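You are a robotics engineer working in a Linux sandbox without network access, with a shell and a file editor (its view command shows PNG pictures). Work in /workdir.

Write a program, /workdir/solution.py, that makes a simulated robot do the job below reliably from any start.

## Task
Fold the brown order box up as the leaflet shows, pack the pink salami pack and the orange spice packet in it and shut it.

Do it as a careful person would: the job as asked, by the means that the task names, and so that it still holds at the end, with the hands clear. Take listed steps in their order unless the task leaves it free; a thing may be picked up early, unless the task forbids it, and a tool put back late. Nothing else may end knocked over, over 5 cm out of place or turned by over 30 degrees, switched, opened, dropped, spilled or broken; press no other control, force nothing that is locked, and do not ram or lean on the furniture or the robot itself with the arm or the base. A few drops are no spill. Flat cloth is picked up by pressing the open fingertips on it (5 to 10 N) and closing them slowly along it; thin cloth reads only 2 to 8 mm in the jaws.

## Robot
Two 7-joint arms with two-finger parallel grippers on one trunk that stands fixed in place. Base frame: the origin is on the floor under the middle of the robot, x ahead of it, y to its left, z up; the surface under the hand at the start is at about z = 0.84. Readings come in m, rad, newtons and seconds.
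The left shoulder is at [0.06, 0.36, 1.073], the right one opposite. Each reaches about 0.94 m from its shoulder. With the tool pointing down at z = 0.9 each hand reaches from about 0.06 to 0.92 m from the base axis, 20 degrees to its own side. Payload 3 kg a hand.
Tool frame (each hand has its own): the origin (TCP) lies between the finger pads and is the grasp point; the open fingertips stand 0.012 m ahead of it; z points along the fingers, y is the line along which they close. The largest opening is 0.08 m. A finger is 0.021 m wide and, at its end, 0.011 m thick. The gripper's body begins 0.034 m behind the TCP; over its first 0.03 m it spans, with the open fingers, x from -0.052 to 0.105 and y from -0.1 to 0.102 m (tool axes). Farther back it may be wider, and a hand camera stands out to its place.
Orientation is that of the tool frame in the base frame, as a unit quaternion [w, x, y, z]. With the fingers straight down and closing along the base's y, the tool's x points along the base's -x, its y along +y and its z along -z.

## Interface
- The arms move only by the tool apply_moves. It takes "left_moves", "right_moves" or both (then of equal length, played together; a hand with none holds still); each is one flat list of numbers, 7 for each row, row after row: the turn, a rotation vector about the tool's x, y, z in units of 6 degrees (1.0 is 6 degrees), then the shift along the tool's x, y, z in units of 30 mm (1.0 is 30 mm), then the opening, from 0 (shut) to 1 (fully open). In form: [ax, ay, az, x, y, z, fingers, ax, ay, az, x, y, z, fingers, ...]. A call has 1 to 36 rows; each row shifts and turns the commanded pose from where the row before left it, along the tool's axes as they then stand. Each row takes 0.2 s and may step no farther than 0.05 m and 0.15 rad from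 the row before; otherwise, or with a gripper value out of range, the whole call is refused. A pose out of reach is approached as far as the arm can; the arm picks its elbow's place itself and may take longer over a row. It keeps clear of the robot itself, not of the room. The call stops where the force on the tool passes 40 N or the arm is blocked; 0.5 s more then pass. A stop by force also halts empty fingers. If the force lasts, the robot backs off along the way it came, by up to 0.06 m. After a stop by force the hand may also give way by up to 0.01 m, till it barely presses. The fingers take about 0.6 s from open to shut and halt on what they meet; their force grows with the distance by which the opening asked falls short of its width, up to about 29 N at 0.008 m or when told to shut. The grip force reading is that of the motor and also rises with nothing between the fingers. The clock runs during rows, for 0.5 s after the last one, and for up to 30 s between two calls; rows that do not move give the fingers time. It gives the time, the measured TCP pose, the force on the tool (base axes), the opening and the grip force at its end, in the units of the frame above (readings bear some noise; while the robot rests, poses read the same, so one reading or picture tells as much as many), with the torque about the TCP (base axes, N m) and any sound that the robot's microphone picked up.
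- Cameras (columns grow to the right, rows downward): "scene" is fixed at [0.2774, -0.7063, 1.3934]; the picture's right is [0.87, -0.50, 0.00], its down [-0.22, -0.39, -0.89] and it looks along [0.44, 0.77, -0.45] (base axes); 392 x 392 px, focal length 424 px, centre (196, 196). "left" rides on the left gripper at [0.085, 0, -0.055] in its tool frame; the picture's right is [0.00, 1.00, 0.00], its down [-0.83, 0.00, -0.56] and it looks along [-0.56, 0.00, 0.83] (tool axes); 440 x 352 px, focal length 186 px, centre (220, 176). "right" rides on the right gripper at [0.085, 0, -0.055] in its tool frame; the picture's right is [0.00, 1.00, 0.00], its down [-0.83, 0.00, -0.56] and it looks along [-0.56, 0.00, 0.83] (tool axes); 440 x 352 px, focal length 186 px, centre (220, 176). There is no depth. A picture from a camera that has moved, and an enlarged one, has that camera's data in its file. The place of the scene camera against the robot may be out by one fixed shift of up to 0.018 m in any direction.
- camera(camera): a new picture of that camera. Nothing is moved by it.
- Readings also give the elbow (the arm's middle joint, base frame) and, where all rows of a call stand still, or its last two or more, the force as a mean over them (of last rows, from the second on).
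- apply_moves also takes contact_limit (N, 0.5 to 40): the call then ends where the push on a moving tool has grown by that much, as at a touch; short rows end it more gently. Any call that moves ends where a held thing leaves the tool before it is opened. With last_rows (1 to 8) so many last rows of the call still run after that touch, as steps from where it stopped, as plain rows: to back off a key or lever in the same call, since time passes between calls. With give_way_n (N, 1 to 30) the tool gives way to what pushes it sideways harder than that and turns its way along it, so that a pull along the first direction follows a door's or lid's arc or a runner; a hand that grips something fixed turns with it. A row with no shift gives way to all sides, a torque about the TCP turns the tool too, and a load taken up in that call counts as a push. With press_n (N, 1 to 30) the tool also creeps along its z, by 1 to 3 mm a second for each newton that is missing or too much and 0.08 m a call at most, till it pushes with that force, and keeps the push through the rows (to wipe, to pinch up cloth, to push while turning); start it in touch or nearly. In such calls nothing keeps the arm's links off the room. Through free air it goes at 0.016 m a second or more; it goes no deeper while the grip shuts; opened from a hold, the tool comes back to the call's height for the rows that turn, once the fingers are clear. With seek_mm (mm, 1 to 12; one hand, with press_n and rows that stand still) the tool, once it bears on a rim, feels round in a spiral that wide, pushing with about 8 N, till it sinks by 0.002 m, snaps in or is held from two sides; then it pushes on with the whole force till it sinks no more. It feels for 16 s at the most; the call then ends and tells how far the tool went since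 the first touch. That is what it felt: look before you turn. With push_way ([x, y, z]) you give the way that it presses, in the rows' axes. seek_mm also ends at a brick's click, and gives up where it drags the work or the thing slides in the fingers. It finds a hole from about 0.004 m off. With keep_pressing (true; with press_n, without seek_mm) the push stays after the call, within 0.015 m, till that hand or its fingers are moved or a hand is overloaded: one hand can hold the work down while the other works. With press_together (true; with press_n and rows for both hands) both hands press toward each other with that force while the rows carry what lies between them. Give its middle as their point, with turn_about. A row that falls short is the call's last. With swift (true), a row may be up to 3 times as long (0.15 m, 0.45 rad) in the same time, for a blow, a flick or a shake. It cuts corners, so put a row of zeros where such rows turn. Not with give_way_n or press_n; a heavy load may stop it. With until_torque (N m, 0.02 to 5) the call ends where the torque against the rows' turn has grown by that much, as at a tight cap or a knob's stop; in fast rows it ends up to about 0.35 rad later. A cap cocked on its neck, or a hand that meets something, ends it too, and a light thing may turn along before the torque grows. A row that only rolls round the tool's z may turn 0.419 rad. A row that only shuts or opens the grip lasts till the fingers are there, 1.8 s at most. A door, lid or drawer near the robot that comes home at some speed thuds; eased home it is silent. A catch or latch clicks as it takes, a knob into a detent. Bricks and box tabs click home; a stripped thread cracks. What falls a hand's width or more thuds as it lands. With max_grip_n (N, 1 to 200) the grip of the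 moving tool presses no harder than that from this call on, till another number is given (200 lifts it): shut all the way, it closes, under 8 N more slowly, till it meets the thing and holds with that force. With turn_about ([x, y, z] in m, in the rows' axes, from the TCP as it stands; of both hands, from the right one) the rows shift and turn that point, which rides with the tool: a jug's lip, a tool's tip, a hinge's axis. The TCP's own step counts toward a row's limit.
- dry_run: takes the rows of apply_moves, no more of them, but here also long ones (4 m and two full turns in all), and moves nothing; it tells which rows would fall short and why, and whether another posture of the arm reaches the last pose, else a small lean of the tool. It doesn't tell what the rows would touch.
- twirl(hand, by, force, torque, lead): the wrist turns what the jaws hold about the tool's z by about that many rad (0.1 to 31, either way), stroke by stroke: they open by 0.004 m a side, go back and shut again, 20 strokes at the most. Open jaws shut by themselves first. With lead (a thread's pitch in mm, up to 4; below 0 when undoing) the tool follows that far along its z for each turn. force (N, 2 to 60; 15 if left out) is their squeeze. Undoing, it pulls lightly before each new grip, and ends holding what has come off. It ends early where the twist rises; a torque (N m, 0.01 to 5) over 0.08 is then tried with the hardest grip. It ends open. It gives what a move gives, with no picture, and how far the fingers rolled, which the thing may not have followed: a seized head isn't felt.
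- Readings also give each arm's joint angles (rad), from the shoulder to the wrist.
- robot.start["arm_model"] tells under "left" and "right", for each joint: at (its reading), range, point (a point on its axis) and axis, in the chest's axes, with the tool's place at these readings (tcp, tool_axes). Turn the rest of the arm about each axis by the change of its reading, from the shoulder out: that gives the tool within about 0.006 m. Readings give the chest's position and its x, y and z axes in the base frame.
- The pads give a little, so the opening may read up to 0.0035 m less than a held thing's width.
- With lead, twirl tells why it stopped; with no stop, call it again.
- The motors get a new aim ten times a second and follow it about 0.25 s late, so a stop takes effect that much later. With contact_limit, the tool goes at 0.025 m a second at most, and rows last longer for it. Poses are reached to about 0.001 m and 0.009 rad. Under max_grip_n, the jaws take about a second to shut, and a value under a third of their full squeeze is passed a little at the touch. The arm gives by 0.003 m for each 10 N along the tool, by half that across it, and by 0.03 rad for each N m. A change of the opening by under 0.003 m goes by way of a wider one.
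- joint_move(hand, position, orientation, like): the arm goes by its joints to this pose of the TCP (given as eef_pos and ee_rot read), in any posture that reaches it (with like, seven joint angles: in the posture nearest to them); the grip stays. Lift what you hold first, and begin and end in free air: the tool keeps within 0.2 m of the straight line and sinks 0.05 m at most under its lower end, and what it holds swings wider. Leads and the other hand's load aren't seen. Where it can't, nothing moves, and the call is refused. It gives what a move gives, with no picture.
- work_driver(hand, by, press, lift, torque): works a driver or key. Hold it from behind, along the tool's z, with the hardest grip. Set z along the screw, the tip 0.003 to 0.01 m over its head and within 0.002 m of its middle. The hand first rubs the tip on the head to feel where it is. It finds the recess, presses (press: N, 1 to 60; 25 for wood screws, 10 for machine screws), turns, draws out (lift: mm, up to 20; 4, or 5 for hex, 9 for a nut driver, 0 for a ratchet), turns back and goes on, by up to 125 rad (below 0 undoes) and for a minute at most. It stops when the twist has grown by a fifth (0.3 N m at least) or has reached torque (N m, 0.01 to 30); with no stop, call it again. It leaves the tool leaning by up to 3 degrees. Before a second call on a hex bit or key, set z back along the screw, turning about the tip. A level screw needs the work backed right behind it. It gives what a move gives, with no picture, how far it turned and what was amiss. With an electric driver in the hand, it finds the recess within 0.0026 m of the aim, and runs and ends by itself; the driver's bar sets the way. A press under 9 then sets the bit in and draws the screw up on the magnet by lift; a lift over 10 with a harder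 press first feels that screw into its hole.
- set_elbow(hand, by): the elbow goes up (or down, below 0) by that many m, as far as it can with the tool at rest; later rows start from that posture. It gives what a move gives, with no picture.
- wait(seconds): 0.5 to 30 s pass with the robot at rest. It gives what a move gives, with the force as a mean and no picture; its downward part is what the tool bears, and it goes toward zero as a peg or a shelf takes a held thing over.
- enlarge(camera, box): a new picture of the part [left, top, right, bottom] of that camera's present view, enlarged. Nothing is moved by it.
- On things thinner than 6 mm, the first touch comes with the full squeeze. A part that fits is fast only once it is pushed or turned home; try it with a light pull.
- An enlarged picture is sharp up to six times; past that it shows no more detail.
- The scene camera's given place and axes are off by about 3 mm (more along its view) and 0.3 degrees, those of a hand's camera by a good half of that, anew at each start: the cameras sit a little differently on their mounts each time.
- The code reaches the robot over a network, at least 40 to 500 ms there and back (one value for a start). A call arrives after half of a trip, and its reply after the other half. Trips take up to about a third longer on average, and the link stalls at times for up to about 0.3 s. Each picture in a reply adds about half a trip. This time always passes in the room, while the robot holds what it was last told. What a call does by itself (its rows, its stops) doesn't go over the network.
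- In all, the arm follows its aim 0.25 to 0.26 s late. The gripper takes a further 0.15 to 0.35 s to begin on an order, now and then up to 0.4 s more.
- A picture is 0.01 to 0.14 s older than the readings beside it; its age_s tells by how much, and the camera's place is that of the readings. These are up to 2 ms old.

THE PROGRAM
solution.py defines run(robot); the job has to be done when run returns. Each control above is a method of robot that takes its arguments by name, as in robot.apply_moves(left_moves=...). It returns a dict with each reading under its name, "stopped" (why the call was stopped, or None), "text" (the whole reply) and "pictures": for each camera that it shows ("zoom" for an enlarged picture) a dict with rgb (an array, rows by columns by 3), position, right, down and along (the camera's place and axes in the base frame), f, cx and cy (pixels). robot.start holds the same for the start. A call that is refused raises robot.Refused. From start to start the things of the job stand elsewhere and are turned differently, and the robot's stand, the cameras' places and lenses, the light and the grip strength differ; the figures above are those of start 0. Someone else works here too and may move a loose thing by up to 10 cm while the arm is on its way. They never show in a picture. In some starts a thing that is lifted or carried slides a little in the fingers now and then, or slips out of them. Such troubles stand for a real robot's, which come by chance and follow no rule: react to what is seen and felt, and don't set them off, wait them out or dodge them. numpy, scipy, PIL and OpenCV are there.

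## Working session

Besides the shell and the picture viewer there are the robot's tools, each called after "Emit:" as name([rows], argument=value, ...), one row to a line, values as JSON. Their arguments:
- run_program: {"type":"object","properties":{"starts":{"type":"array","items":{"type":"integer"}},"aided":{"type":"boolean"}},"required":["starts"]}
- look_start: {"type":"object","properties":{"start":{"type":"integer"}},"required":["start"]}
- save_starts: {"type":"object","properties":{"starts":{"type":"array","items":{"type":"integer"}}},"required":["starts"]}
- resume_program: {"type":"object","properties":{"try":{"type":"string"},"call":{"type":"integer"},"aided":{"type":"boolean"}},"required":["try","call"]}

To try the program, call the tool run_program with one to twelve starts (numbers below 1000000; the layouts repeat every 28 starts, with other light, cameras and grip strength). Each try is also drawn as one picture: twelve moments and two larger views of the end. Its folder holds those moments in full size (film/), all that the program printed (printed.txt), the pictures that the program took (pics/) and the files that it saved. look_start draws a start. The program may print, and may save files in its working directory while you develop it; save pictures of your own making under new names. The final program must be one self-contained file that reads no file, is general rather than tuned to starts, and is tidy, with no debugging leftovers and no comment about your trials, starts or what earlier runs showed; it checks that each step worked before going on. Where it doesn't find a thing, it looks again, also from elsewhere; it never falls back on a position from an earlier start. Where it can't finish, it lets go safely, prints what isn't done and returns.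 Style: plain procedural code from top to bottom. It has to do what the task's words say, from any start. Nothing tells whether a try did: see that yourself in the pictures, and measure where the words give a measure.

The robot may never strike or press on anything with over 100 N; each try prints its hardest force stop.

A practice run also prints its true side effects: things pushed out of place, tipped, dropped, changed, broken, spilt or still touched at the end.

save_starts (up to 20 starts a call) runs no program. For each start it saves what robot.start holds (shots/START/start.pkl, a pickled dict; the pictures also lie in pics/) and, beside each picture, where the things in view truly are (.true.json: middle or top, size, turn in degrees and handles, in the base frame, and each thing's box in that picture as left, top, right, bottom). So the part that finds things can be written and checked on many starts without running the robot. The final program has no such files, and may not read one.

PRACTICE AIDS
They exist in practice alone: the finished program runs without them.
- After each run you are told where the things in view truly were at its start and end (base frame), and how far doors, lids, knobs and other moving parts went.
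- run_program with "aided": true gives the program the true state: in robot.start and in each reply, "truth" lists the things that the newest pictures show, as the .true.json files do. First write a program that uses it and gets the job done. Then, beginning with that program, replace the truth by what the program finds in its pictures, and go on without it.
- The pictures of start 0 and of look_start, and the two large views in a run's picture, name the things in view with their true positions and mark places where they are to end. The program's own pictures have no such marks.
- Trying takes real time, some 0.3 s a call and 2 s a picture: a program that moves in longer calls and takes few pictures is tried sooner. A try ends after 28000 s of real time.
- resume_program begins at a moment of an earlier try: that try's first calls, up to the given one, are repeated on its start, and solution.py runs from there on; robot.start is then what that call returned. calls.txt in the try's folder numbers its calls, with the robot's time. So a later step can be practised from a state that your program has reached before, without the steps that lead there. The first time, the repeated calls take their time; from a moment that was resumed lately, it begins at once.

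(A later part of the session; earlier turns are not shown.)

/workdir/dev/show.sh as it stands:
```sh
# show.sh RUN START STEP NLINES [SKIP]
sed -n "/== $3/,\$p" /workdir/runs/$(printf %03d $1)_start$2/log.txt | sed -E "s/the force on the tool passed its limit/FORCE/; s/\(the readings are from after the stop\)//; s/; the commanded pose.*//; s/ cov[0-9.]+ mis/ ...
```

Emit:
run_program(starts=[1,29,57,85,113,141,2,11,17,23], aided=true)

```text
start 1: the program ran to its end; ended at 1021 s after 505 calls; force stops 1, the hardest at 40 N; side effects: none; picture: runs/077_start1/film.png
truly, at the start (base frame, m): brown order box middle [0.251, 0.674, 0.841], turned -41.0 degrees; pink salami pack middle [0.594, 0.234, 0.853], turned -36.0 degrees; brown order box inside top [0.253, 0.677, 0.843], turned -41.0 degrees; orange spice packet middle [0.65, 0.294, 0.852], turned -45.0 degrees; brown order box right inner wall middle [0.391, 0.552, 0.841], turned to -0.0 degrees (shut 90.0, open 0.0); brown order box right wall top middle [0.366, 0.574, 0.841], turned to -0.0 degrees (shut 90.0, open 0.0); brown order box right outer wall middle [0.341, 0.596, 0.841], turned to -0.0 degrees (shut 90.0, open 0.0); brown order box right front ear middle [0.281, 0.548, 0.841], turned to -0.0 degrees (shut 90.0, open 0.0); brown order box right back ear middle [0.379, 0.662, 0.841], turned to 0.0 degrees (shut 90.0, open 0.0); small steel tray middle [0.619, 0.264, 0.846], turned -40.0 degrees; brown order box right lid wing middle [0.425, 0.724, 0.841], turned to 0.0 degrees (shut 90.0, open 0.0); order box leaflet middle [0.737, 0.503, 0.973], turned -45.0 degrees; brown order box front wall middle [0.201, 0.616, 0.841], turned to 0.0 degrees (shut 90.0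, open 0.0); brown order box back wall middle [0.301, 0.732, 0.841], turned to -0.0 degrees (shut 90.0, open 0.0); brown order box lid middle [0.35, 0.789, 0.841], turned to -0.0 degrees (shut 90.0, open 0.0)
truly, at the end (base frame, m): brown order box middle [0.419, 0.496, 0.841], turned -90.0 degrees; brown order box left wall top middle [0.419, 0.581, 0.903], turned to 90.1 degrees (shut 90.0, open 0.0); brown order box right wall top middle [0.42, 0.411, 0.902], turned to 91.0 degrees (shut 90.0, open 0.0); brown order box left outer wall middle [0.419, 0.584, 0.872], turned to 89.5 degrees (shut 90.0, open 0.0); brown order box left inner wall middle [0.419, 0.577, 0.873], turned to 89.2 degrees (shut 90.0, open 0.0); brown order box right outer wall middle [0.42, 0.407, 0.872], turned to 89.5 degrees (shut 90.0, open 0.0); brown order box right inner wall middle [0.42, 0.415, 0.873], turned to 88.3 degrees (shut 90.0, open 0.0); brown order box lid middle [0.422, 0.496, 0.9], turned to 93.6 degrees (shut 90.0, open 0.0); brown order box back wall middle [0.466, 0.496, 0.872], turned to 89.3 degrees (shut 90.0, open 0.0); brown order box front wall middle [0.373, 0.496, 0.872], turned to 91.2 degrees (shut 90.0, open 0.0); small steel tray middle [0.619, 0.264, 0.846], turned -40.0 degrees; measuring jug middle [0.622, 0.948, 0.912], turned -45.0 degrees; order box leaflet middle [0.737, 0.503, 0.973], turned -45.0 degrees; washing-up liquid middle [0.523, 1.075, 0.952], turned -45.0 degrees
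truly, parts that move: brown order box right inner wall turns from 90 (shut) to 0 (open) degrees: -0 at the start, -0 to 109.9 on the way, 88.3 at the end; brown order box right wall top turns from 90 (shut) to 0 (open) degrees: -0 at the start, -0 to 97.5 on the way, 91 at the end; brown order box right outer wall turns from 90 (shut) to 0 (open) degrees: -0 at the start, -0.2 to 90.4 on the way, 89.5 at the end; brown order box right front ear turns from 90 (shut) to 0 (open) degrees: -0 at the start, -32 to 168.1 on the way, 89.3 at the end; brown order box right back ear turns from 90 (shut) to 0 (open) degrees: 0 at the start, -2.9 to 153.3 on the way, 89.3 at the end; brown order box right lid wing turns from 90 (shut) to 0 (open) degrees: 0 at the start, -1.5 to 172 on the way, 91.8 at the end; brown order box front wall turns from 90 (shut) to 0 (open) degrees: 0 at the start, -0.7 to 150.8 on the way, 91.2 at the end; brown order box back wall turns from 90 (shut) to 0 (open) degrees: -0 at the start, -0 to 137.9 on the way, 89.3 at the end
The box is folded, packed and shut.

start 29: the program ran to its end; ended at 390 s after 221 calls; force stops 3, the hardest at 43 N; side effects: none; picture: runs/077_start29/film.png
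truly, at the start (base frame, m): brown order box middle [0.251, 0.674, 0.841], turned -41.0 degrees; pink salami pack middle [0.594, 0.234, 0.853], turned -36.0 degrees; brown order box inside top [0.253, 0.677, 0.843], turned -41.0 degrees; orange spice packet middle [0.65, 0.294, 0.852], turned -45.0 degrees; brown order box right front ear middle [0.281, 0.548, 0.841], turned to -0.0 degrees (shut 90.0, open 0.0); brown order box right inner wall middle [0.391, 0.552, 0.841], turned to -0.0 degrees (shut 90.0, open 0.0); brown order box right wall top middle [0.366, 0.574, 0.841], turned to -0.0 degrees (shut 90.0, open 0.0); brown order box right outer wall middle [0.341, 0.596, 0.841], turned to -0.0 degrees (shut 90.0, open 0.0); small steel tray middle [0.619, 0.264, 0.846], turned -40.0 degrees; brown order box front wall middle [0.201, 0.616, 0.841], turned to 0.0 degrees (shut 90.0, open 0.0); brown order box right back ear middle [0.379, 0.662, 0.841], turned to 0.0 degrees (shut 90.0, open 0.0); brown order box back wall middle [0.301, 0.732, 0.841], turned to -0.0 degrees (shut 90.0, open 0.0); brown order box right lid wing middle [0.425, 0.724, 0.841], turned to 0.0 degrees (shut 90.0, open 0.0)
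truly, at the end (base frame, m): brown order box middle [0.335, 0.476, 0.841], turned -57.0 degrees; pink salami pack middle [0.594, 0.234, 0.853], turned -36.0 degrees; brown order box inside top [0.338, 0.478, 0.843], turned -57.0 degrees; orange spice packet middle [0.65, 0.294, 0.852], turned -45.0 degrees; brown order box right front ear middle [0.329, 0.347, 0.842], turned to 0.4 degrees (shut 90.0, open 0.0); brown order box front wall middle [0.271, 0.435, 0.842], turned to 1.0 degrees (shut 90.0, open 0.0); brown order box right outer wall middle [0.4, 0.376, 0.842], turned to 0.5 degrees (shut 90.0, open 0.0); brown order box right wall top middle [0.418, 0.348, 0.842], turned to 0.2 degrees (shut 90.0, open 0.0); brown order box right inner wall middle [0.436, 0.32, 0.842], turned to 0.1 degrees (shut 90.0, open 0.0); brown order box left front ear middle [0.215, 0.523, 0.842], turned to 0.0 degrees (shut 90.0, open 0.0); brown order box right back ear middle [0.44, 0.419, 0.868], turned to -1.3 degrees (shut 90.0, open 0.0); brown order box back wall middle [0.383, 0.507, 0.87], turned to 69.3 degrees (shut 90.0, open 0.0); brown order box right lid wing middle [0.455, 0.436, 0.942], turned to 0.0 degrees (shut 90.0, open 0.0); brown order box left outer wall middle [0.27, 0.576, 0.842], turned to 0.0 degrees (shut 90.0, open 0.0); brown order box lid middle [0.401, 0.519, 0.942], turned to 6.5 degrees (shut 90.0, open 0.0); brown order box left back ear middle [0.326, 0.596, 0.868], turned to -1.3 degrees (shut 90.0, open 0.0)
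truly, parts that move: brown order box right front ear turns from 90 (shut) to 0 (open) degrees: -0 at the start, -0 to 0.4 on the way, 0.4 at the end; brown order box right inner wall turns from 90 (shut) to 0 (open) degrees: -0 at the start, -0 to 0.1 on the way, 0.1 at the end; brown order box right wall top turns from 90 (shut) to 0 (open) degrees: -0 at the start, -0 to 0.2 on the way, 0.2 at the end; brown order box right outer wall turns from 90 (shut) to 0 (open) degrees: -0 at the start, -0 to 0.5 on the way, 0.5 at the end; brown order box front wall turns from 90 (shut) to 0 (open) degrees: 0 at the start, 0 to 1.9 on the way, 1 at the end; brown order box right back ear turns from 90 (shut) to 0 (open) degrees: 0 at the start, -1.3 to 0 on the way, -1.3 at the end; brown order box back wall turns from 90 (shut) to 0 (open) degrees: -0 at the start, -0 to 137.6 on the way, 69.3 at the end; brown order box right lid wing turns from 90 (shut) to 0 (open) degrees: 0 at the start, 0 to 0 on the way, 0 at the end
raise_back_wall: the left hand was stopped: stopped in row 3 (left hand): the force on the tool passed its limit at 43 N (the readings are from after the stop); the commanded pose is now the measured one
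fold_front_wall: the right hand cannot reach its place
while letting go: the right hand cannot reach its place
fold_front_wall: the right hand cannot reach its place
while letting go: the right hand cannot reach its place
fold_front_wall: the right hand cannot reach its place
while letting go: the right hand cannot reach its place
Not done: fold front wall, build right side, open lid wide, build left side, prepare right wing, prepare left wing, prepare tuck, place for packing, pack salami, pack spice, bring lid over, shut lid

start 57: the program ran to its end; ended at 1098 s after 576 calls; force stops 4, the hardest at 40 N; side effects: none; picture: runs/077_start57/film.png
truly, at the start (base frame, m): brown order box middle [0.251, 0.674, 0.841], turned -41.0 degrees; pink salami pack middle [0.594, 0.234, 0.853], turned -36.0 degrees; brown order box inside top [0.253, 0.677, 0.843], turned -41.0 degrees; orange spice packet middle [0.65, 0.293, 0.852], turned -45.0 degrees; brown order box right inner wall middle [0.391, 0.552, 0.841], turned to -0.0 degrees (shut 90.0, open 0.0); brown order box right wall top middle [0.366, 0.574, 0.841], turned to -0.0 degrees (shut 90.0, open 0.0); small steel tray middle [0.619, 0.264, 0.846], turned -40.0 degrees; brown order box right outer wall middle [0.341, 0.596, 0.841], turned to -0.0 degrees (shut 90.0, open 0.0); order box leaflet middle [0.737, 0.503, 0.973], turned -45.0 degrees; brown order box right back ear middle [0.38, 0.662, 0.841], turned to 0.0 degrees (shut 90.0, open 0.0); brown order box right front ear middle [0.281, 0.548, 0.841], turned to -0.0 degrees (shut 90.0, open 0.0); brown order box right lid wing middle [0.425, 0.724, 0.841], turned to 0.0 degrees (shut 90.0, open 0.0); brown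 order box back wall middle [0.301, 0.732, 0.841], turned to -0.0 degrees (shut 90.0, open 0.0); brown order box front wall middle [0.201, 0.616, 0.841], turned to 0.0 degrees (shut 90.0, open 0.0)
truly, at the end (base frame, m): brown order box middle [0.29, 0.547, 0.842], turned -117.0 degrees; pink salami pack middle [0.594, 0.234, 0.853], turned -36.0 degrees; brown order box inside top [0.294, 0.545, 0.843], turned -117.0 degrees; orange spice packet middle [0.65, 0.293, 0.852], turned -45.0 degrees; brown order box left inner wall middle [0.375, 0.712, 0.842], turned to 0.1 degrees (shut 90.0, open 0.0); brown order box left wall top middle [0.36, 0.683, 0.842], turned to -0.1 degrees (shut 90.0, open 0.0); brown order box left outer wall middle [0.345, 0.653, 0.842], turned to 0.0 degrees (shut 90.0, open 0.0); brown order box left back ear middle [0.405, 0.606, 0.842], turned to 0.3 degrees (shut 90.0, open 0.0); brown order box left front ear middle [0.271, 0.675, 0.842], turned to 0.0 degrees (shut 90.0, open 0.0); brown order box left lid wing middle [0.471, 0.566, 0.842], turned to 0.0 degrees (shut 90.0, open 0.0); brown order box back wall middle [0.359, 0.512, 0.842], turned to -0.0 degrees (shut 90.0, open 0.0); brown order box front wall middle [0.222, 0.582, 0.842], turned to 0.1 degrees (shut 90.0, open 0.0); brown order box lid middle [0.426, 0.477, 0.842], turned to 0.0 degrees (shut 90.0, open 0.0); brown order box tuck flap middle [0.49, 0.445, 0.842], turned to 0.1 degrees (shut 90.0, open 0.0); brown order box right back ear middle [0.31, 0.419, 0.842], turned to 0.1 degrees (shut 90.0, open 0.0); brown order box right front ear middle [0.175, 0.488, 0.842], turned to 0.0 degrees (shut 90.0, open 0.0)
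truly, parts that move: brown order box right inner wall turns from 90 (shut) to 0 (open) degrees: -0 at the start, -0.4 to -0 on the way, -0.4 at the end; brown order box right wall top turns from 90 (shut) to 0 (open) degrees: -0 at the start, -0.3 to -0 on the way, -0.3 at the end; brown order box right outer wall turns from 90 (shut) to 0 (open) degrees: -0 at the start, -0.1 to 0.5 on the way, -0.1 at the end; brown order box right back ear turns from 90 (shut) to 0 (open) degrees: 0 at the start, 0 to 0.2 on the way, 0.1 at the end; brown order box right front ear turns from 90 (shut) to 0 (open) degrees: -0 at the start, -0 to -0 on the way, 0 at the end; brown order box right lid wing turns from 90 (shut) to 0 (open) degrees: 0 at the start, -0.1 to 0.2 on the way, 0.2 at the end; brown order box back wall turns from 90 (shut) to 0 (open) degrees: -0 at the start, -0 to 0.1 on the way, -0 at the end; brown order box front wall turns from 90 (shut) to 0 (open) degrees: 0 at the start, -0.1 to 0.3 on the way, 0.1 at the end
lay_blank_ready: the flat box could not be laid ready
lay_blank_ready: the flat box could not be laid ready
lay_blank_ready: the flat box could not be laid ready
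Not done: lay blank ready, calibrate, raise back wall, fold front wall, build right side, open lid wide, build left side, prepare right wing, prepare left wing, prepare tuck, place for packing, pack salami, pack spice, bring lid over, shut lid

start 85: the program ran to its end; ended at 996 s after 554 calls; force stops 1, the hardest at 40 N; side effects: none; picture: runs/077_start85/film.png
truly, at the start (base frame, m): brown order box middle [0.251, 0.674, 0.841], turned -41.0 degrees; pink salami pack middle [0.594, 0.234, 0.853], turned -36.0 degrees; brown order box inside top [0.253, 0.677, 0.843], turned -41.0 degrees; orange spice packet middle [0.65, 0.293, 0.852], turned -45.0 degrees; brown order box right inner wall middle [0.391, 0.552, 0.841], turned to -0.0 degrees (shut 90.0, open 0.0); brown order box right wall top middle [0.366, 0.574, 0.841], turned to -0.0 degrees (shut 90.0, open 0.0); brown order box right outer wall middle [0.341, 0.596, 0.841], turned to -0.0 degrees (shut 90.0, open 0.0); brown order box right front ear middle [0.281, 0.548, 0.841], turned to -0.0 degrees (shut 90.0, open 0.0); brown order box right back ear middle [0.38, 0.662, 0.841], turned to 0.0 degrees (shut 90.0, open 0.0); small steel tray middle [0.619, 0.264, 0.846], turned -40.0 degrees; brown order box right lid wing middle [0.425, 0.724, 0.841], turned to 0.0 degrees (shut 90.0, open 0.0); brown order box front wall middle [0.201, 0.616, 0.841], turned to 0.0 degrees (shut 90.0, open 0.0); brown order box back wall middle [0.301, 0.732, 0.841], turned to -0.0 degrees (shut 90.0, open 0.0); brown order box lid middle [0.35, 0.789, 0.841], turned to -0.0 degrees (shut 90.0, open 0.0); order box leaflet middle [0.737, 0.503, 0.973], turned -45.0 degrees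; brown order box tuck flap middle [0.397, 0.843, 0.841], turned to -0.0 degrees (shut 90.0, open 0.0)
truly, at the end (base frame, m): brown order box middle [0.42, 0.495, 0.841], turned -88.0 degrees; pink salami pack middle [0.432, 0.494, 0.852], turned -89.0 degrees; brown order box inside top [0.424, 0.495, 0.843], turned -88.0 degrees; orange spice packet middle [0.43, 0.489, 0.869], turned -89.0 degrees; brown order box tuck flap middle [0.47, 0.496, 1.007], turned to 62.6 degrees (shut 90.0, open 0.0); brown order box left lid wing middle [0.459, 0.573, 0.95], turned to 90.8 degrees (shut 90.0, open 0.0); brown order box right lid wing middle [0.463, 0.418, 0.95], turned to 86.2 degrees (shut 90.0, open 0.0); brown order box lid middle [0.483, 0.497, 0.946], turned to -4.4 degrees (shut 90.0, open 0.0); brown order box left wall top middle [0.418, 0.58, 0.902], turned to 90.7 degrees (shut 90.0, open 0.0); brown order box right wall top middle [0.423, 0.41, 0.902], turned to 91.0 degrees (shut 90.0, open 0.0); brown order box left outer wall middle [0.418, 0.584, 0.872], turned to 89.5 degrees (shut 90.0, open 0.0); brown order box left inner wall middle [0.418, 0.576, 0.873], turned to 88.6 degrees (shut 90.0, open 0.0); brown order box right outer wall middle [0.423, 0.407, 0.872], turned to 89.5 degrees (shut 90.0, open 0.0); brown order box right inner wall middle [0.423, 0.414, 0.873], turned to 88.3 degrees (shut 90.0, open 0.0); food box middle [0.622, 1.046, 1.36], turned -45.0 degrees; brown order box back wall middle [0.47, 0.496, 0.872], turned to 83.2 degrees (shut 90.0, open 0.0)
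truly, parts that move: brown order box right inner wall turns from 90 (shut) to 0 (open) degrees: -0 at the start, -0 to 111.3 on the way, 88.3 at the end; brown order box right wall top turns from 90 (shut) to 0 (open) degrees: -0 at the start, -0 to 96.6 on the way, 91 at the end; brown order box right outer wall turns from 90 (shut) to 0 (open) degrees: -0 at the start, -0.2 to 90.4 on the way, 89.5 at the end; brown order box right front ear turns from 90 (shut) to 0 (open) degrees: -0 at the start, -32.8 to 165.9 on the way, 89.4 at the end; brown order box right back ear turns from 90 (shut) to 0 (open) degrees: 0 at the start, -2.9 to 156.8 on the way, 89.3 at the end; brown order box right lid wing turns from 90 (shut) to 0 (open) degrees: 0 at the start, -0.6 to 172 on the way, 86.2 at the end; brown order box front wall turns from 90 (shut) to 0 (open) degrees: 0 at the start, -0.5 to 151.2 on the way, 87 at the end; brown order box back wall turns from 90 (shut) to 0 (open) degrees: -0 at the start, -0 to 138.1 on the way, 83.2 at the end
bring_lid_over: the lid does not stay forward
bring_lid_over: the lid does not stay forward
bring_lid_over: the lid does not stay forward
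Not done: bring lid over, shut lid

start 113: the program ran to its end; ended at 906 s after 502 calls; force stops 0; side effects: none; picture: runs/077_start113/film.png
truly, at the start (base frame, m): brown order box middle [0.251, 0.674, 0.841], turned -41.0 degrees; pink salami pack middle [0.594, 0.234, 0.853], turned -36.0 degrees; brown order box inside top [0.253, 0.677, 0.843], turned -41.0 degrees; orange spice packet middle [0.65, 0.293, 0.852], turned -45.0 degrees; brown order box right wall top middle [0.366, 0.574, 0.841], turned to -0.0 degrees (shut 90.0, open 0.0); brown order box right inner wall middle [0.391, 0.552, 0.841], turned to -0.0 degrees (shut 90.0, open 0.0); brown order box right outer wall middle [0.341, 0.596, 0.841], turned to -0.0 degrees (shut 90.0, open 0.0); brown order box right front ear middle [0.281, 0.548, 0.841], turned to -0.0 degrees (shut 90.0, open 0.0); brown order box right back ear middle [0.38, 0.662, 0.841], turned to 0.0 degrees (shut 90.0, open 0.0); brown order box front wall middle [0.201, 0.616, 0.841], turned to 0.0 degrees (shut 90.0, open 0.0); brown order box right lid wing middle [0.425, 0.724, 0.841], turned to 0.0 degrees (shut 90.0, open 0.0); brown order box back wall middle [0.301, 0.732, 0.841], turned to -0.0 degrees (shut 90.0, open 0.0); small steel tray middle [0.619, 0.264, 0.846], turned -40.0 degrees; brown order box lid middle [0.35, 0.789, 0.841], turned to -0.0 degrees (shut 90.0, open 0.0); brown order box left front ear middle [0.122, 0.685, 0.841], turned to -0.0 degrees (shut 90.0, open 0.0); brown order box left outer wall middle [0.161, 0.752, 0.841], turned to -0.0 degrees (shut 90.0, open 0.0)
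truly, at the end (base frame, m): brown order box middle [0.423, 0.496, 0.841], turned -90.0 degrees; brown order box left wall top middle [0.422, 0.581, 0.903], turned to 89.2 degrees (shut 90.0, open 0.0); brown order box right wall top middle [0.423, 0.41, 0.903], turned to 88.8 degrees (shut 90.0, open 0.0); brown order box left outer wall middle [0.422, 0.584, 0.872], turned to 89.5 degrees (shut 90.0, open 0.0); brown order box left inner wall middle [0.422, 0.577, 0.873], turned to 90.1 degrees (shut 90.0, open 0.0); brown order box right outer wall middle [0.423, 0.407, 0.872], turned to 89.5 degrees (shut 90.0, open 0.0); brown order box right inner wall middle [0.423, 0.414, 0.873], turned to 90.5 degrees (shut 90.0, open 0.0); brown order box lid middle [0.425, 0.496, 0.9], turned to 93.4 degrees (shut 90.0, open 0.0); brown order box back wall middle [0.469, 0.496, 0.872], turned to 89.4 degrees (shut 90.0, open 0.0); brown order box front wall middle [0.377, 0.495, 0.872], turned to 91.2 degrees (shut 90.0, open 0.0); small steel tray middle [0.619, 0.264, 0.846], turned -40.0 degrees; measuring jug middle [0.622, 0.947, 0.912], turned -45.0 degrees; order box leaflet middle [0.737, 0.503, 0.973], turned -45.0 degrees; washing-up liquid middle [0.523, 1.075, 0.952], turned -45.0 degrees
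truly, parts that move: brown order box right wall top turns from 90 (shut) to 0 (open) degrees: -0 at the start, -0 to 94.3 on the way, 88.8 at the end; brown order box right inner wall turns from 90 (shut) to 0 (open) degrees: -0 at the start, -0 to 111 on the way, 90.5 at the end; brown order box right outer wall turns from 90 (shut) to 0 (open) degrees: -0 at the start, -0.2 to 90.5 on the way, 89.5 at the end; brown order box right front ear turns from 90 (shut) to 0 (open) degrees: -0 at the start, -31.6 to 166.3 on the way, 89.3 at the end; brown order box right back ear turns from 90 (shut) to 0 (open) degrees: 0 at the start, -1.2 to 155.5 on the way, 89.3 at the end; brown order box front wall turns from 90 (shut) to 0 (open) degrees: 0 at the start, -0.5 to 150.9 on the way, 91.2 at the end; brown order box right lid wing turns from 90 (shut) to 0 (open) degrees: 0 at the start, -1.5 to 172 on the way, 89.2 at the end; brown order box back wall turns from 90 (shut) to 0 (open) degrees: -0 at the start, -0 to 137.8 on the way, 89.4 at the end
The box is folded, packed and shut.

start 141: the program ran to its end; ended at 1123 s after 511 calls; force stops 0; side effects: none; picture: runs/077_start141/film.png
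truly, at the start (base frame, m): brown order box middle [0.251, 0.674, 0.841], turned -41.0 degrees; pink salami pack middle [0.594, 0.234, 0.853], turned -36.0 degrees; brown order box inside top [0.253, 0.677, 0.843], turned -41.0 degrees; orange spice packet middle [0.65, 0.293, 0.852], turned -45.0 degrees; brown order box right inner wall middle [0.391, 0.552, 0.841], turned to -0.0 degrees (shut 90.0, open 0.0); brown order box right wall top middle [0.366, 0.574, 0.841], turned to -0.0 degrees (shut 90.0, open 0.0); brown order box right front ear middle [0.281, 0.548, 0.841], turned to -0.0 degrees (shut 90.0, open 0.0); brown order box right outer wall middle [0.341, 0.596, 0.841], turned to -0.0 degrees (shut 90.0, open 0.0); brown order box right back ear middle [0.38, 0.662, 0.841], turned to 0.0 degrees (shut 90.0, open 0.0); small steel tray middle [0.619, 0.264, 0.846], turned -40.0 degrees; brown order box front wall middle [0.201, 0.616, 0.841], turned to 0.0 degrees (shut 90.0, open 0.0); order box leaflet middle [0.737, 0.503, 0.973], turned -45.0 degrees; brown order box right lid wing middle [0.425, 0.724, 0.841], turned to 0.0 degrees (shut 90.0, open 0.0)
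truly, at the end (base frame, m): brown order box middle [0.424, 0.495, 0.841], turned -89.0 degrees; brown order box left wall top middle [0.422, 0.58, 0.902], turned to 92.0 degrees (shut 90.0, open 0.0); brown order box right wall top middle [0.426, 0.41, 0.902], turned to 90.8 degrees (shut 90.0, open 0.0); brown order box left outer wall middle [0.422, 0.583, 0.872], turned to 89.5 degrees (shut 90.0, open 0.0); brown order box left lid wing middle [0.426, 0.571, 0.878], turned to 91.8 degrees (shut 90.0, open 0.0); brown order box left inner wall middle [0.422, 0.576, 0.873], turned to 87.3 degrees (shut 90.0, open 0.0); brown order box right outer wall middle [0.426, 0.406, 0.872], turned to 89.5 degrees (shut 90.0, open 0.0); brown order box right inner wall middle [0.426, 0.413, 0.873], turned to 88.6 degrees (shut 90.0, open 0.0); brown order box lid middle [0.426, 0.495, 0.9], turned to 93.1 degrees (shut 90.0, open 0.0); brown order box back wall middle [0.47, 0.496, 0.872], turned to 89.8 degrees (shut 90.0, open 0.0); brown order box front wall middle [0.378, 0.494, 0.872], turned to 90.7 degrees (shut 90.0, open 0.0); small steel tray middle [0.619, 0.264, 0.846], turned -40.0 degrees; measuring jug middle [0.622, 0.947, 0.912], turned -45.0 degrees; order box leaflet middle [0.737, 0.503, 0.973], turned -45.0 degrees; washing-up liquid middle [0.523, 1.075, 0.952], turned -45.0 degrees
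truly, parts that move: brown order box right inner wall turns from 90 (shut) to 0 (open) degrees: -0 at the start, -0.1 to 110.1 on the way, 88.6 at the end; brown order box right wall top turns from 90 (shut) to 0 (open) degrees: -0 at the start, -0 to 98.5 on the way, 90.8 at the end; brown order box right front ear turns from 90 (shut) to 0 (open) degrees: -0 at the start, -34.7 to 163.7 on the way, 89.3 at the end; brown order box right outer wall turns from 90 (shut) to 0 (open) degrees: -0 at the start, -0.2 to 90.5 on the way, 89.5 at the end; brown order box right back ear turns from 90 (shut) to 0 (open) degrees: 0 at the start, -1.1 to 156.9 on the way, 89.3 at the end; brown order box front wall turns from 90 (shut) to 0 (open) degrees: 0 at the start, 0 to 151.5 on the way, 90.7 at the end; brown order box right lid wing turns from 90 (shut) to 0 (open) degrees: 0 at the start, -0.9 to 172 on the way, 90 at the end; brown order box back wall turns from 90 (shut) to 0 (open) degrees: -0 at the start, -0.1 to 138 on the way, 89.8 at the end
The box is folded, packed and shut.

start 2: the program ran to its end; ended at 872 s after 425 calls; force stops 0; side effects: none; picture: runs/077_start2/film.png
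truly, at the start (base frame, m): brown order box middle [0.622, 0.245, 0.841], turned -69.0 degrees; pink salami pack middle [0.621, -0.166, 0.853], turned -84.0 degrees; brown order box inside top [0.626, 0.247, 0.843], turned -69.0 degrees; orange spice packet middle [0.703, -0.168, 0.852], turned -93.0 degrees; brown order box left front ear middle [0.514, 0.316, 0.841], turned to -0.0 degrees (shut 90.0, open 0.0); brown order box left outer wall middle [0.579, 0.356, 0.841], turned to -0.0 degrees (shut 90.0, open 0.0); brown order box left wall top middle [0.567, 0.388, 0.841], turned to -0.0 degrees (shut 90.0, open 0.0); brown order box front wall middle [0.551, 0.217, 0.841], turned to 0.0 degrees (shut 90.0, open 0.0); small steel tray middle [0.661, -0.165, 0.846], turned -88.0 degrees; brown order box left inner wall middle [0.555, 0.418, 0.841], turned to -0.0 degrees (shut 90.0, open 0.0); brown order box left back ear middle [0.655, 0.37, 0.841], turned to 0.0 degrees (shut 90.0, open 0.0); brown order box right front ear middle [0.59, 0.12, 0.841], turned to -0.0 degrees (shut 90.0, open 0.0); brown order box back wall middle [0.694, 0.273, 0.841], turned to -0.0 degrees (shut 90.0, open 0.0); order box leaflet middle [0.865, -0.161, 0.973], turned -90.0 degrees; brown order box right outer wall middle [0.666, 0.134, 0.841], turned to -0.0 degrees (shut 90.0, open 0.0); brown order box left lid wing middle [0.728, 0.393, 0.841], turned to 0.0 degrees (shut 90.0, open 0.0)
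truly, at the end (base frame, m): brown order box middle [0.583, 0.186, 0.841], turned -91.0 degrees; brown order box left wall top middle [0.584, 0.271, 0.903], turned to 90.4 degrees (shut 90.0, open 0.0); brown order box right wall top middle [0.582, 0.101, 0.903], turned to 89.7 degrees (shut 90.0, open 0.0); brown order box left outer wall middle [0.584, 0.274, 0.872], turned to 89.5 degrees (shut 90.0, open 0.0); brown order box left lid wing middle [0.588, 0.262, 0.878], turned to 92.1 degrees (shut 90.0, open 0.0); brown order box left inner wall middle [0.584, 0.267, 0.873], turned to 89.0 degrees (shut 90.0, open 0.0); brown order box right outer wall middle [0.582, 0.097, 0.872], turned to 89.5 degrees (shut 90.0, open 0.0); brown order box right inner wall middle [0.582, 0.105, 0.873], turned to 89.6 degrees (shut 90.0, open 0.0); brown order box lid middle [0.585, 0.186, 0.9], turned to 93.6 degrees (shut 90.0, open 0.0); brown order box back wall middle [0.63, 0.185, 0.872], turned to 89.3 degrees (shut 90.0, open 0.0); brown order box front wall middle [0.537, 0.187, 0.872], turned to 91.2 degrees (shut 90.0, open 0.0); small steel tray middle [0.661, -0.165, 0.846], turned -88.0 degrees; order box leaflet middle [0.865, -0.161, 0.973], turned -90.0 degrees
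truly, parts that move: brown order box left front ear turns from 90 (shut) to 0 (open) degrees: -0 at the start, -30.5 to 167.3 on the way, 89.3 at the end; brown order box left outer wall turns from 90 (shut) to 0 (open) degrees: -0 at the start, -1.4 to 90.4 on the way, 89.5 at the end; brown order box left wall top turns from 90 (shut) to 0 (open) degrees: -0 at the start, -0 to 93.7 on the way, 90.4 at the end; brown order box front wall turns from 90 (shut) to 0 (open) degrees: 0 at the start, -0.6 to 150.5 on the way, 91.2 at the end; brown order box left inner wall turns from 90 (shut) to 0 (open) degrees: -0 at the start, -0 to 111.5 on the way, 89 at the end; brown order box left back ear turns from 90 (shut) to 0 (open) degrees: 0 at the start, -2.8 to 162.4 on the way, 89.3 at the end; brown order box right front ear turns from 90 (shut) to 0 (open) degrees: -0 at the start, -30.5 to 169.7 on the way, 89.3 at the end; brown order box back wall turns from 90 (shut) to 0 (open) degrees: -0 at the start, -0 to 138 on the way, 89.3 at the end
The box is folded, packed and shut.

start 11: the program ran to its end; ended at 760 s after 437 calls; force stops 0; side effects: none; picture: runs/077_start11/film.png
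truly, at the start (base frame, m): brown order box middle [0.644, 0.262, 0.841], turned -44.0 degrees; pink salami pack middle [0.632, -0.29, 0.853], turned -3.0 degrees; brown order box inside top [0.647, 0.265, 0.843], turned -44.0 degrees; orange spice packet middle [0.647, -0.209, 0.852], turned -12.0 degrees; brown order box front wall middle [0.591, 0.207, 0.841], turned to 0.0 degrees (shut 90.0, open 0.0); brown order box left front ear middle [0.516, 0.281, 0.841], turned to -0.0 degrees (shut 90.0, open 0.0); brown order box left outer wall middle [0.559, 0.345, 0.841], turned to -0.0 degrees (shut 90.0, open 0.0); brown order box back wall middle [0.698, 0.318, 0.841], turned to -0.0 degrees (shut 90.0, open 0.0); brown order box left wall top middle [0.534, 0.368, 0.841], turned to -0.0 degrees (shut 90.0, open 0.0); brown order box left back ear middle [0.621, 0.389, 0.841], turned to 0.0 degrees (shut 90.0, open 0.0); brown order box right front ear middle [0.667, 0.135, 0.841], turned to -0.0 degrees (shut 90.0, open 0.0); brown order box left inner wall middle [0.51, 0.391, 0.841], turned to -0.0 degrees (shut 90.0, open 0.0); brown order box right outer wall middle [0.73, 0.179, 0.841], turned to -0.0 degrees (shut 90.0, open 0.0); brown order box right back ear middle [0.772, 0.243, 0.841], turned to 0.0 degrees (shut 90.0, open 0.0); brown order box lid middle [0.75, 0.372, 0.841], turned to -0.0 degrees (shut 90.0, open 0.0); brown order box left lid wing middle [0.678, 0.44, 0.841], turned to 0.0 degrees (shut 90.0, open 0.0)
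truly, at the end (base frame, m): brown order box middle [0.589, 0.189, 0.841], turned -91.0 degrees; brown order box left wall top middle [0.59, 0.274, 0.902], turned to 91.0 degrees (shut 90.0, open 0.0); brown order box right wall top middle [0.588, 0.103, 0.903], turned to 89.3 degrees (shut 90.0, open 0.0); brown order box left outer wall middle [0.59, 0.277, 0.872], turned to 89.5 degrees (shut 90.0, open 0.0); brown order box left inner wall middle [0.59, 0.27, 0.873], turned to 88.4 degrees (shut 90.0, open 0.0); brown order box right outer wall middle [0.588, 0.1, 0.872], turned to 89.5 degrees (shut 90.0, open 0.0); brown order box right inner wall middle [0.588, 0.107, 0.873], turned to 90.0 degrees (shut 90.0, open 0.0); brown order box lid middle [0.59, 0.189, 0.9], turned to 92.6 degrees (shut 90.0, open 0.0); brown order box back wall middle [0.635, 0.188, 0.872], turned to 90.3 degrees (shut 90.0, open 0.0); brown order box front wall middle [0.543, 0.189, 0.872], turned to 90.2 degrees (shut 90.0, open 0.0); order box leaflet middle [0.858, -0.151, 0.973], turned -89.0 degrees; small steel tray middle [0.637, -0.25, 0.846], turned -7.0 degrees
truly, parts that move: brown order box front wall turns from 90 (shut) to 0 (open) degrees: 0 at the start, -0.5 to 151.4 on the way, 90.2 at the end; brown order box left front ear turns from 90 (shut) to 0 (open) degrees: -0 at the start, -33.1 to 165.4 on the way, 89.3 at the end; brown order box left outer wall turns from 90 (shut) to 0 (open) degrees: -0 at the start, -1.4 to 90.4 on the way, 89.5 at the end; brown order box back wall turns from 90 (shut) to 0 (open) degrees: -0 at the start, -0 to 137.9 on the way, 90.3 at the end; brown order box left wall top turns from 90 (shut) to 0 (open) degrees: -0 at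 the start, -0 to 93.3 on the way, 91 at the end; brown order box left back ear turns from 90 (shut) to 0 (open) degrees: 0 at the start, -3 to 161.2 on the way, 89.3 at the end; brown order box right front ear turns from 90 (shut) to 0 (open) degrees: -0 at the start, -33.2 to 166.2 on the way, 89.4 at the end; brown order box left inner wall turns from 90 (shut) to 0 (open) degrees: -0 at the start, -0 to 110.2 on the way, 88.4 at the end
The box is folded, packed and shut.

start 17: the program ran to its end; ended at 912 s after 448 calls; force stops 0; side effects: none; picture: runs/077_start17/film.png
truly, at the start (base frame, m): brown order box middle [0.657, 0.246, 0.841], turned -79.0 degrees; pink salami pack middle [0.648, -0.169, 0.853], turned -45.0 degrees; brown order box inside top [0.661, 0.247, 0.843], turned -79.0 degrees; orange spice packet middle [0.713, -0.118, 0.852], turned -53.0 degrees; small steel tray middle [0.678, -0.142, 0.846], turned -49.0 degrees; brown order box left front ear middle [0.562, 0.334, 0.841], turned to -0.0 degrees (shut 90.0, open 0.0); brown order box left wall top middle [0.627, 0.396, 0.841], turned to -0.0 degrees (shut 90.0, open 0.0); brown order box left outer wall middle [0.634, 0.363, 0.841], turned to -0.0 degrees (shut 90.0, open 0.0); brown order box left inner wall middle [0.62, 0.428, 0.841], turned to -0.0 degrees (shut 90.0, open 0.0); order box leaflet middle [0.927, -0.165, 0.973], turned -90.0 degrees; brown order box front wall middle [0.582, 0.231, 0.841], turned to -0.0 degrees (shut 90.0, open 0.0); brown order box left back ear middle [0.71, 0.364, 0.841], turned to 0.0 degrees (shut 90.0, open 0.0); brown order box right inner wall middle [0.693, 0.064, 0.841], turned to -0.0 degrees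 (shut 90.0, open 0.0); brown order box back wall middle [0.733, 0.261, 0.841], turned to -0.0 degrees (shut 90.0, open 0.0); brown order box right wall top middle [0.687, 0.096, 0.841], turned to -0.0 degrees (shut 90.0, open 0.0); brown order box right front ear middle [0.604, 0.128, 0.841], turned to -0.0 degrees (shut 90.0, open 0.0)
truly, at the end (base frame, m): brown order box middle [0.61, 0.129, 0.841], turned -89.0 degrees; brown order box left wall top middle [0.608, 0.215, 0.902], turned to 91.8 degrees (shut 90.0, open 0.0); brown order box right wall top middle [0.612, 0.044, 0.902], turned to 90.9 degrees (shut 90.0, open 0.0); brown order box left outer wall middle [0.607, 0.218, 0.872], turned to 89.5 degrees (shut 90.0, open 0.0); brown order box left inner wall middle [0.608, 0.211, 0.873], turned to 87.5 degrees (shut 90.0, open 0.0); brown order box right outer wall middle [0.612, 0.041, 0.872], turned to 89.5 degrees (shut 90.0, open 0.0); brown order box right lid wing middle [0.616, 0.053, 0.878], turned to 91.1 degrees (shut 90.0, open 0.0); brown order box right inner wall middle [0.612, 0.048, 0.873], turned to 88.4 degrees (shut 90.0, open 0.0); small steel tray middle [0.678, -0.142, 0.846], turned -48.0 degrees; brown order box lid middle [0.612, 0.129, 0.9], turned to 93.5 degrees (shut 90.0, open 0.0); brown order box back wall middle [0.657, 0.131, 0.872], turned to 89.3 degrees (shut 90.0, open 0.0); brown order box front wall middle [0.564, 0.128, 0.872], turned to 91.2 degrees (shut 90.0, open 0.0); order box leaflet middle [0.927, -0.165, 0.973], turned -90.0 degrees
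truly, parts that move: brown order box left front ear turns from 90 (shut) to 0 (open) degrees: -0 at the start, -32 to 165.5 on the way, 89.3 at the end; brown order box left wall top turns from 90 (shut) to 0 (open) degrees: -0 at the start, -0 to 94.8 on the way, 91.8 at the end; brown order box left outer wall turns from 90 (shut) to 0 (open) degrees: -0 at the start, -1.4 to 90.4 on the way, 89.5 at the end; brown order box left inner wall turns from 90 (shut) to 0 (open) degrees: -0 at the start, -0 to 109.9 on the way, 87.5 at the end; brown order box front wall turns from 90 (shut) to 0 (open) degrees: -0 at the start, -0.6 to 150.9 on the way, 91.2 at the end; brown order box left back ear turns from 90 (shut) to 0 (open) degrees: 0 at the start, -2.8 to 163.6 on the way, 89.3 at the end; brown order box right inner wall turns from 90 (shut) to 0 (open) degrees: -0 at the start, -0 to 110.1 on the way, 88.4 at the end; brown order box back wall turns from 90 (shut) to 0 (open) degrees: -0 at the start, -0 to 137.9 on the way, 89.3 at the end
The box is folded, packed and shut.

start 23: the program ran to its end; ended at 799 s after 432 calls; force stops 0; side effects: none; picture: runs/077_start23/film.png
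truly, at the start (base frame, m): brown order box middle [0.713, 0.236, 0.841], turned -64.0 degrees; pink salami pack middle [0.757, -0.214, 0.853], turned -177.0 degrees; brown order box inside top [0.717, 0.238, 0.843], turned -64.0 degrees; orange spice packet middle [0.751, -0.296, 0.852], turned 174.0 degrees; brown order box left front ear middle [0.6, 0.297, 0.841], turned to -0.0 degrees (shut 90.0, open 0.0); brown order box front wall middle [0.645, 0.202, 0.841], turned to 0.0 degrees (shut 90.0, open 0.0); brown order box left outer wall middle [0.661, 0.343, 0.841], turned to -0.0 degrees (shut 90.0, open 0.0); brown order box left wall top middle [0.646, 0.373, 0.841], turned to -0.0 degrees (shut 90.0, open 0.0); brown order box left inner wall middle [0.632, 0.403, 0.841], turned to -0.0 degrees (shut 90.0, open 0.0); brown order box right front ear middle [0.692, 0.109, 0.841], turned to -0.0 degrees (shut 90.0, open 0.0); brown order box left back ear middle [0.735, 0.364, 0.841], turned to 0.0 degrees (shut 90.0, open 0.0); small steel tray middle [0.757, -0.254, 0.846], turned 179.0 degrees; brown order box back wall middle [0.783, 0.27, 0.841], turned to -0.0 degrees (shut 90.0, open 0.0); brown order box right outer wall middle [0.766, 0.129, 0.841], turned to -0.0 degrees (shut 90.0, open 0.0); brown order box right wall top middle [0.78, 0.099, 0.841], turned to -0.0 degrees (shut 90.0, open 0.0)
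truly, at the end (base frame, m): brown order box middle [0.669, 0.098, 0.841], turned -91.0 degrees; brown order box left wall top middle [0.671, 0.183, 0.903], turned to 87.8 degrees (shut 90.0, open 0.0); brown order box right wall top middle [0.666, 0.013, 0.903], turned to 87.9 degrees (shut 90.0, open 0.0); brown order box left outer wall middle [0.671, 0.187, 0.872], turned to 89.5 degrees (shut 90.0, open 0.0); brown order box right outer wall middle [0.666, 0.01, 0.872], turned to 89.5 degrees (shut 90.0, open 0.0); brown order box left inner wall middle [0.671, 0.18, 0.873], turned to 91.5 degrees (shut 90.0, open 0.0); brown order box right inner wall middle [0.666, 0.017, 0.873], turned to 91.5 degrees (shut 90.0, open 0.0); brown order box lid middle [0.67, 0.098, 0.9], turned to 92.4 degrees (shut 90.0, open 0.0); brown order box back wall middle [0.715, 0.097, 0.872], turned to 90.6 degrees (shut 90.0, open 0.0); brown order box front wall middle [0.622, 0.099, 0.872], turned to 89.9 degrees (shut 90.0, open 0.0); small steel tray middle [0.757, -0.254, 0.846], turned 179.0 degrees; order box leaflet middle [0.97, -0.156, 0.973], turned -90.0 degrees
truly, parts that move: brown order box left front ear turns from 90 (shut) to 0 (open) degrees: -0 at the start, -26.8 to 166.5 on the way, 89.3 at the end; brown order box front wall turns from 90 (shut) to 0 (open) degrees: 0 at the start, 0 to 149.2 on the way, 89.9 at the end; brown order box left outer wall turns from 90 (shut) to 0 (open) degrees: -0 at the start, -1.4 to 90.4 on the way, 89.5 at the end; brown order box left wall top turns from 90 (shut) to 0 (open) degrees: -0 at the start, -0 to 91.3 on the way, 87.8 at the end; brown order box left inner wall turns from 90 (shut) to 0 (open) degrees: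 -0 at the start, -0 to 110.2 on the way, 91.5 at the end; brown order box right front ear turns from 90 (shut) to 0 (open) degrees: -0 at the start, -26.8 to 165.7 on the way, 89.3 at the end; brown order box left back ear turns from 90 (shut) to 0 (open) degrees: 0 at the start, -2.8 to 160.2 on the way, 89.3 at the end; brown order box back wall turns from 90 (shut) to 0 (open) degrees: -0 at the start, -0 to 137.9 on the way, 90.6 at the end
The box is folded, packed and shut.
```

```bash
cd /workdir; mkdir -p tmp/dev_077; cp dev/p*.py tmp/dev_077/; sed -i 's/printf %03d \$1/printf %03d $(expr $1 + 0)/' dev/show.sh; for s in 1 29 57 85 113 141; do echo "--- $s"; grep -E '!!|leant|==' runs/077_start$s/log.txt | sed -E "s/the force on the tool passed its limit/FORCE/; s/\(the readings are from after the stop\)//; s/; the commanded pose.*//" | cut -c1-230 | grep -v '^== ' | head -24; done
```

```text
--- 1
 223 click_home:1153 R 85,-12,25.8 F1,0,10 w9.4 q0.9,0.9,0.3,1.2,-0.5,1.0,1.4 |  !! ['heard: click']
 314 squeeze_side:1138 L -86,-11,28.0 F1,1,-0 w8.6 q0.9,-0.4,-1.6,2.6,-0.7,0.6,-0.1 |  !! ['stopped in row 3 (left hand): FORCE at 40 N 
 318 click_home:1150 L -87,-11,26.1 F-3,-1,12 w9.7 q0.9,-0.4,-1.6,2.6,-0.7,0.6,-0.1 |  !! ['heard: click']
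--- 29
 8 feel_counter_top:655 L -29,2,3.0 F-0,-0,0 w3.8 q0.0,-0.1,-1.1,2.8,-0.1,0.4,-1.0 |  !! ['stopped in row 8 (left hand): FORCE at 40 N 
 107 ease_off:543 R -13,1,7.8 F1,-1,1 w4.4 q0.7,1.3,1.0,1.0,-1.2,0.8,0.3 |  !! ['stopped in row 1 (right hand): FORCE at 40 N 
 117 fold_back_wall:927 L -44,223,15.4 F-2,-2,6 w79.2 q0.1,0.2,-1.0,2.5,0.4,0.9,-1.4 |  !! ['stopped in row 3 (left hand): FORCE at 43 N 
 185 turn_up_front_wall:993 R 66,-118,23.7 F1,-0,-1 w39.6 q1.2,0.8,0.2,1.8,-2.5,1.2,1.1 |  !! ["right OOR: row 4 (row 4: the arm would meet the robot's body; short by 0.021 m and 0.0 rad)"]
 191 let_go:1597 R 66,-118,23.8 F-0,-0,1 w55.4 q1.2,0.8,0.2,1.8,-2.5,1.2,1.1 |  !! ["right OOR: row 1 (row 1: the arm would meet the robot's body; short by 0.017 m and 0.0 rad)"]
 200 turn_up_front_wall:993 R 65,-118,20.4 F-0,-1,-1 w39.5 q1.2,0.8,0.2,1.8,-2.5,1.2,1.1 |  !! ["right OOR: row 3 (row 3: the arm would meet the robot's body; short by 0.018 m and 0.0 rad)"]
 206 let_go:1597 R 66,-118,20.4 F1,0,-1 w55.4 q1.2,0.8,0.2,1.8,-2.5,1.2,1.1 |  !! ["right OOR: row 1 (row 1: the arm would meet the robot's body; short by 0.016 m and 0.0 rad)"]
 215 turn_up_front_wall:993 R 66,-118,15.9 F0,-1,-0 w39.9 q1.2,0.8,0.2,1.8,-2.5,1.3,1.1 |  !! ["right OOR: row 3 (row 3: the arm would meet the robot's body; short by 0.014 m and 0.0 rad)"]
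 221 let_go:1597 R 67,-117,15.8 F1,0,-0 w55.7 q1.2,0.8,0.2,1.8,-2.5,1.3,1.1 |  !! ["right OOR: row 1 (row 1: the arm would meet the robot's body; short by 0.017 m and 0.0 rad)"]
--- 57
 163 push_blank:831 L -11,228,0.1 F-0,1,0 w3.4 q-0.1,-0.2,-1.4,2.8,-0.5,0.4,-0.3 |  !! ['stopped in row 9 (left hand): FORCE at 40 N 
 235 push_blank:831 L 110,-3,3.0 F-0,-0,1 w4.5 q1.3,-0.4,-2.0,2.5,-0.7,0.6,0.6 |  !! ['stopped in row 13 (left hand): FORCE at 40 N 
 262 push_blank:831 L 57,230,3.1 F1,-1,1 w3.5 q0.4,-1.4,-1.7,2.3,-1.5,1.4,0.3 |  !! ['stopped in row 6 (left hand): FORCE at 40 N 
 493 push_blank:831 L 111,9,3.2 F0,1,1 w3.8 q1.3,-0.3,-2.0,2.6,-0.6,0.5,0.6 |  !! ['stopped in row 13 (left hand): FORCE at 40 N 
--- 85
 135 turn_up_front_wall:993 R 65,-118,7.5 F-0,0,0 w40.1 q1.2,0.8,0.2,1.8,-2.5,1.3,1.2 |  !! ["right OOR: row 3 (row 3: the arm would meet the robot's body; short by 0.004 m and 0.0 rad)"]
 221 click_home:1153 R 84,-11,22.9 F2,0,9 w9.6 q0.9,0.9,0.3,1.2,-0.5,1.0,1.3 |  !! ['heard: click']
 311 squeeze_side:1138 L -85,-11,27.5 F1,-1,2 w8.4 q0.9,-0.3,-1.6,2.7,-0.6,0.6,-0.1 |  !! ['stopped in row 3 (right hand): FORCE at 40 N 
 315 click_home:1150 L -86,-11,25.1 F0,-1,9 w9.8 q0.9,-0.3,-1.6,2.7,-0.6,0.6,-0.1 |  !! ['heard: click']
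--- 113
 219 click_home:1153 R 85,-12,22.9 F1,-0,9 w9.6 q0.9,0.9,0.3,1.2,-0.4,1.0,1.3 |  !! ['heard: click']
 313 click_home:1153 L -85,-12,18.2 F-2,-1,7 w9.8 q1.0,-0.3,-1.7,2.6,-0.7,0.6,-0.1 |  !! ['heard: click']
 485 sink_tuck:1559 L -22,-9,75.1 F-1,-2,4 w62.6 q0.8,-0.9,-1.4,2.7,-0.9,0.9,-1.4 |  !! ['stopped in row 1 (left hand): the held thing left the tool
--- 141
 232 click_home:1153 R 85,-12,22.4 F3,-1,10 w9.7 q0.9,0.9,0.3,1.2,-0.4,1.0,1.3 |  !! ['heard: click']
 324 click_home:1150 L -86,-11,24.5 F6,-2,9 w9.4 q1.0,-0.3,-1.6,2.6,-0.6,0.6,-0.1 |  !! ['heard: click']
```

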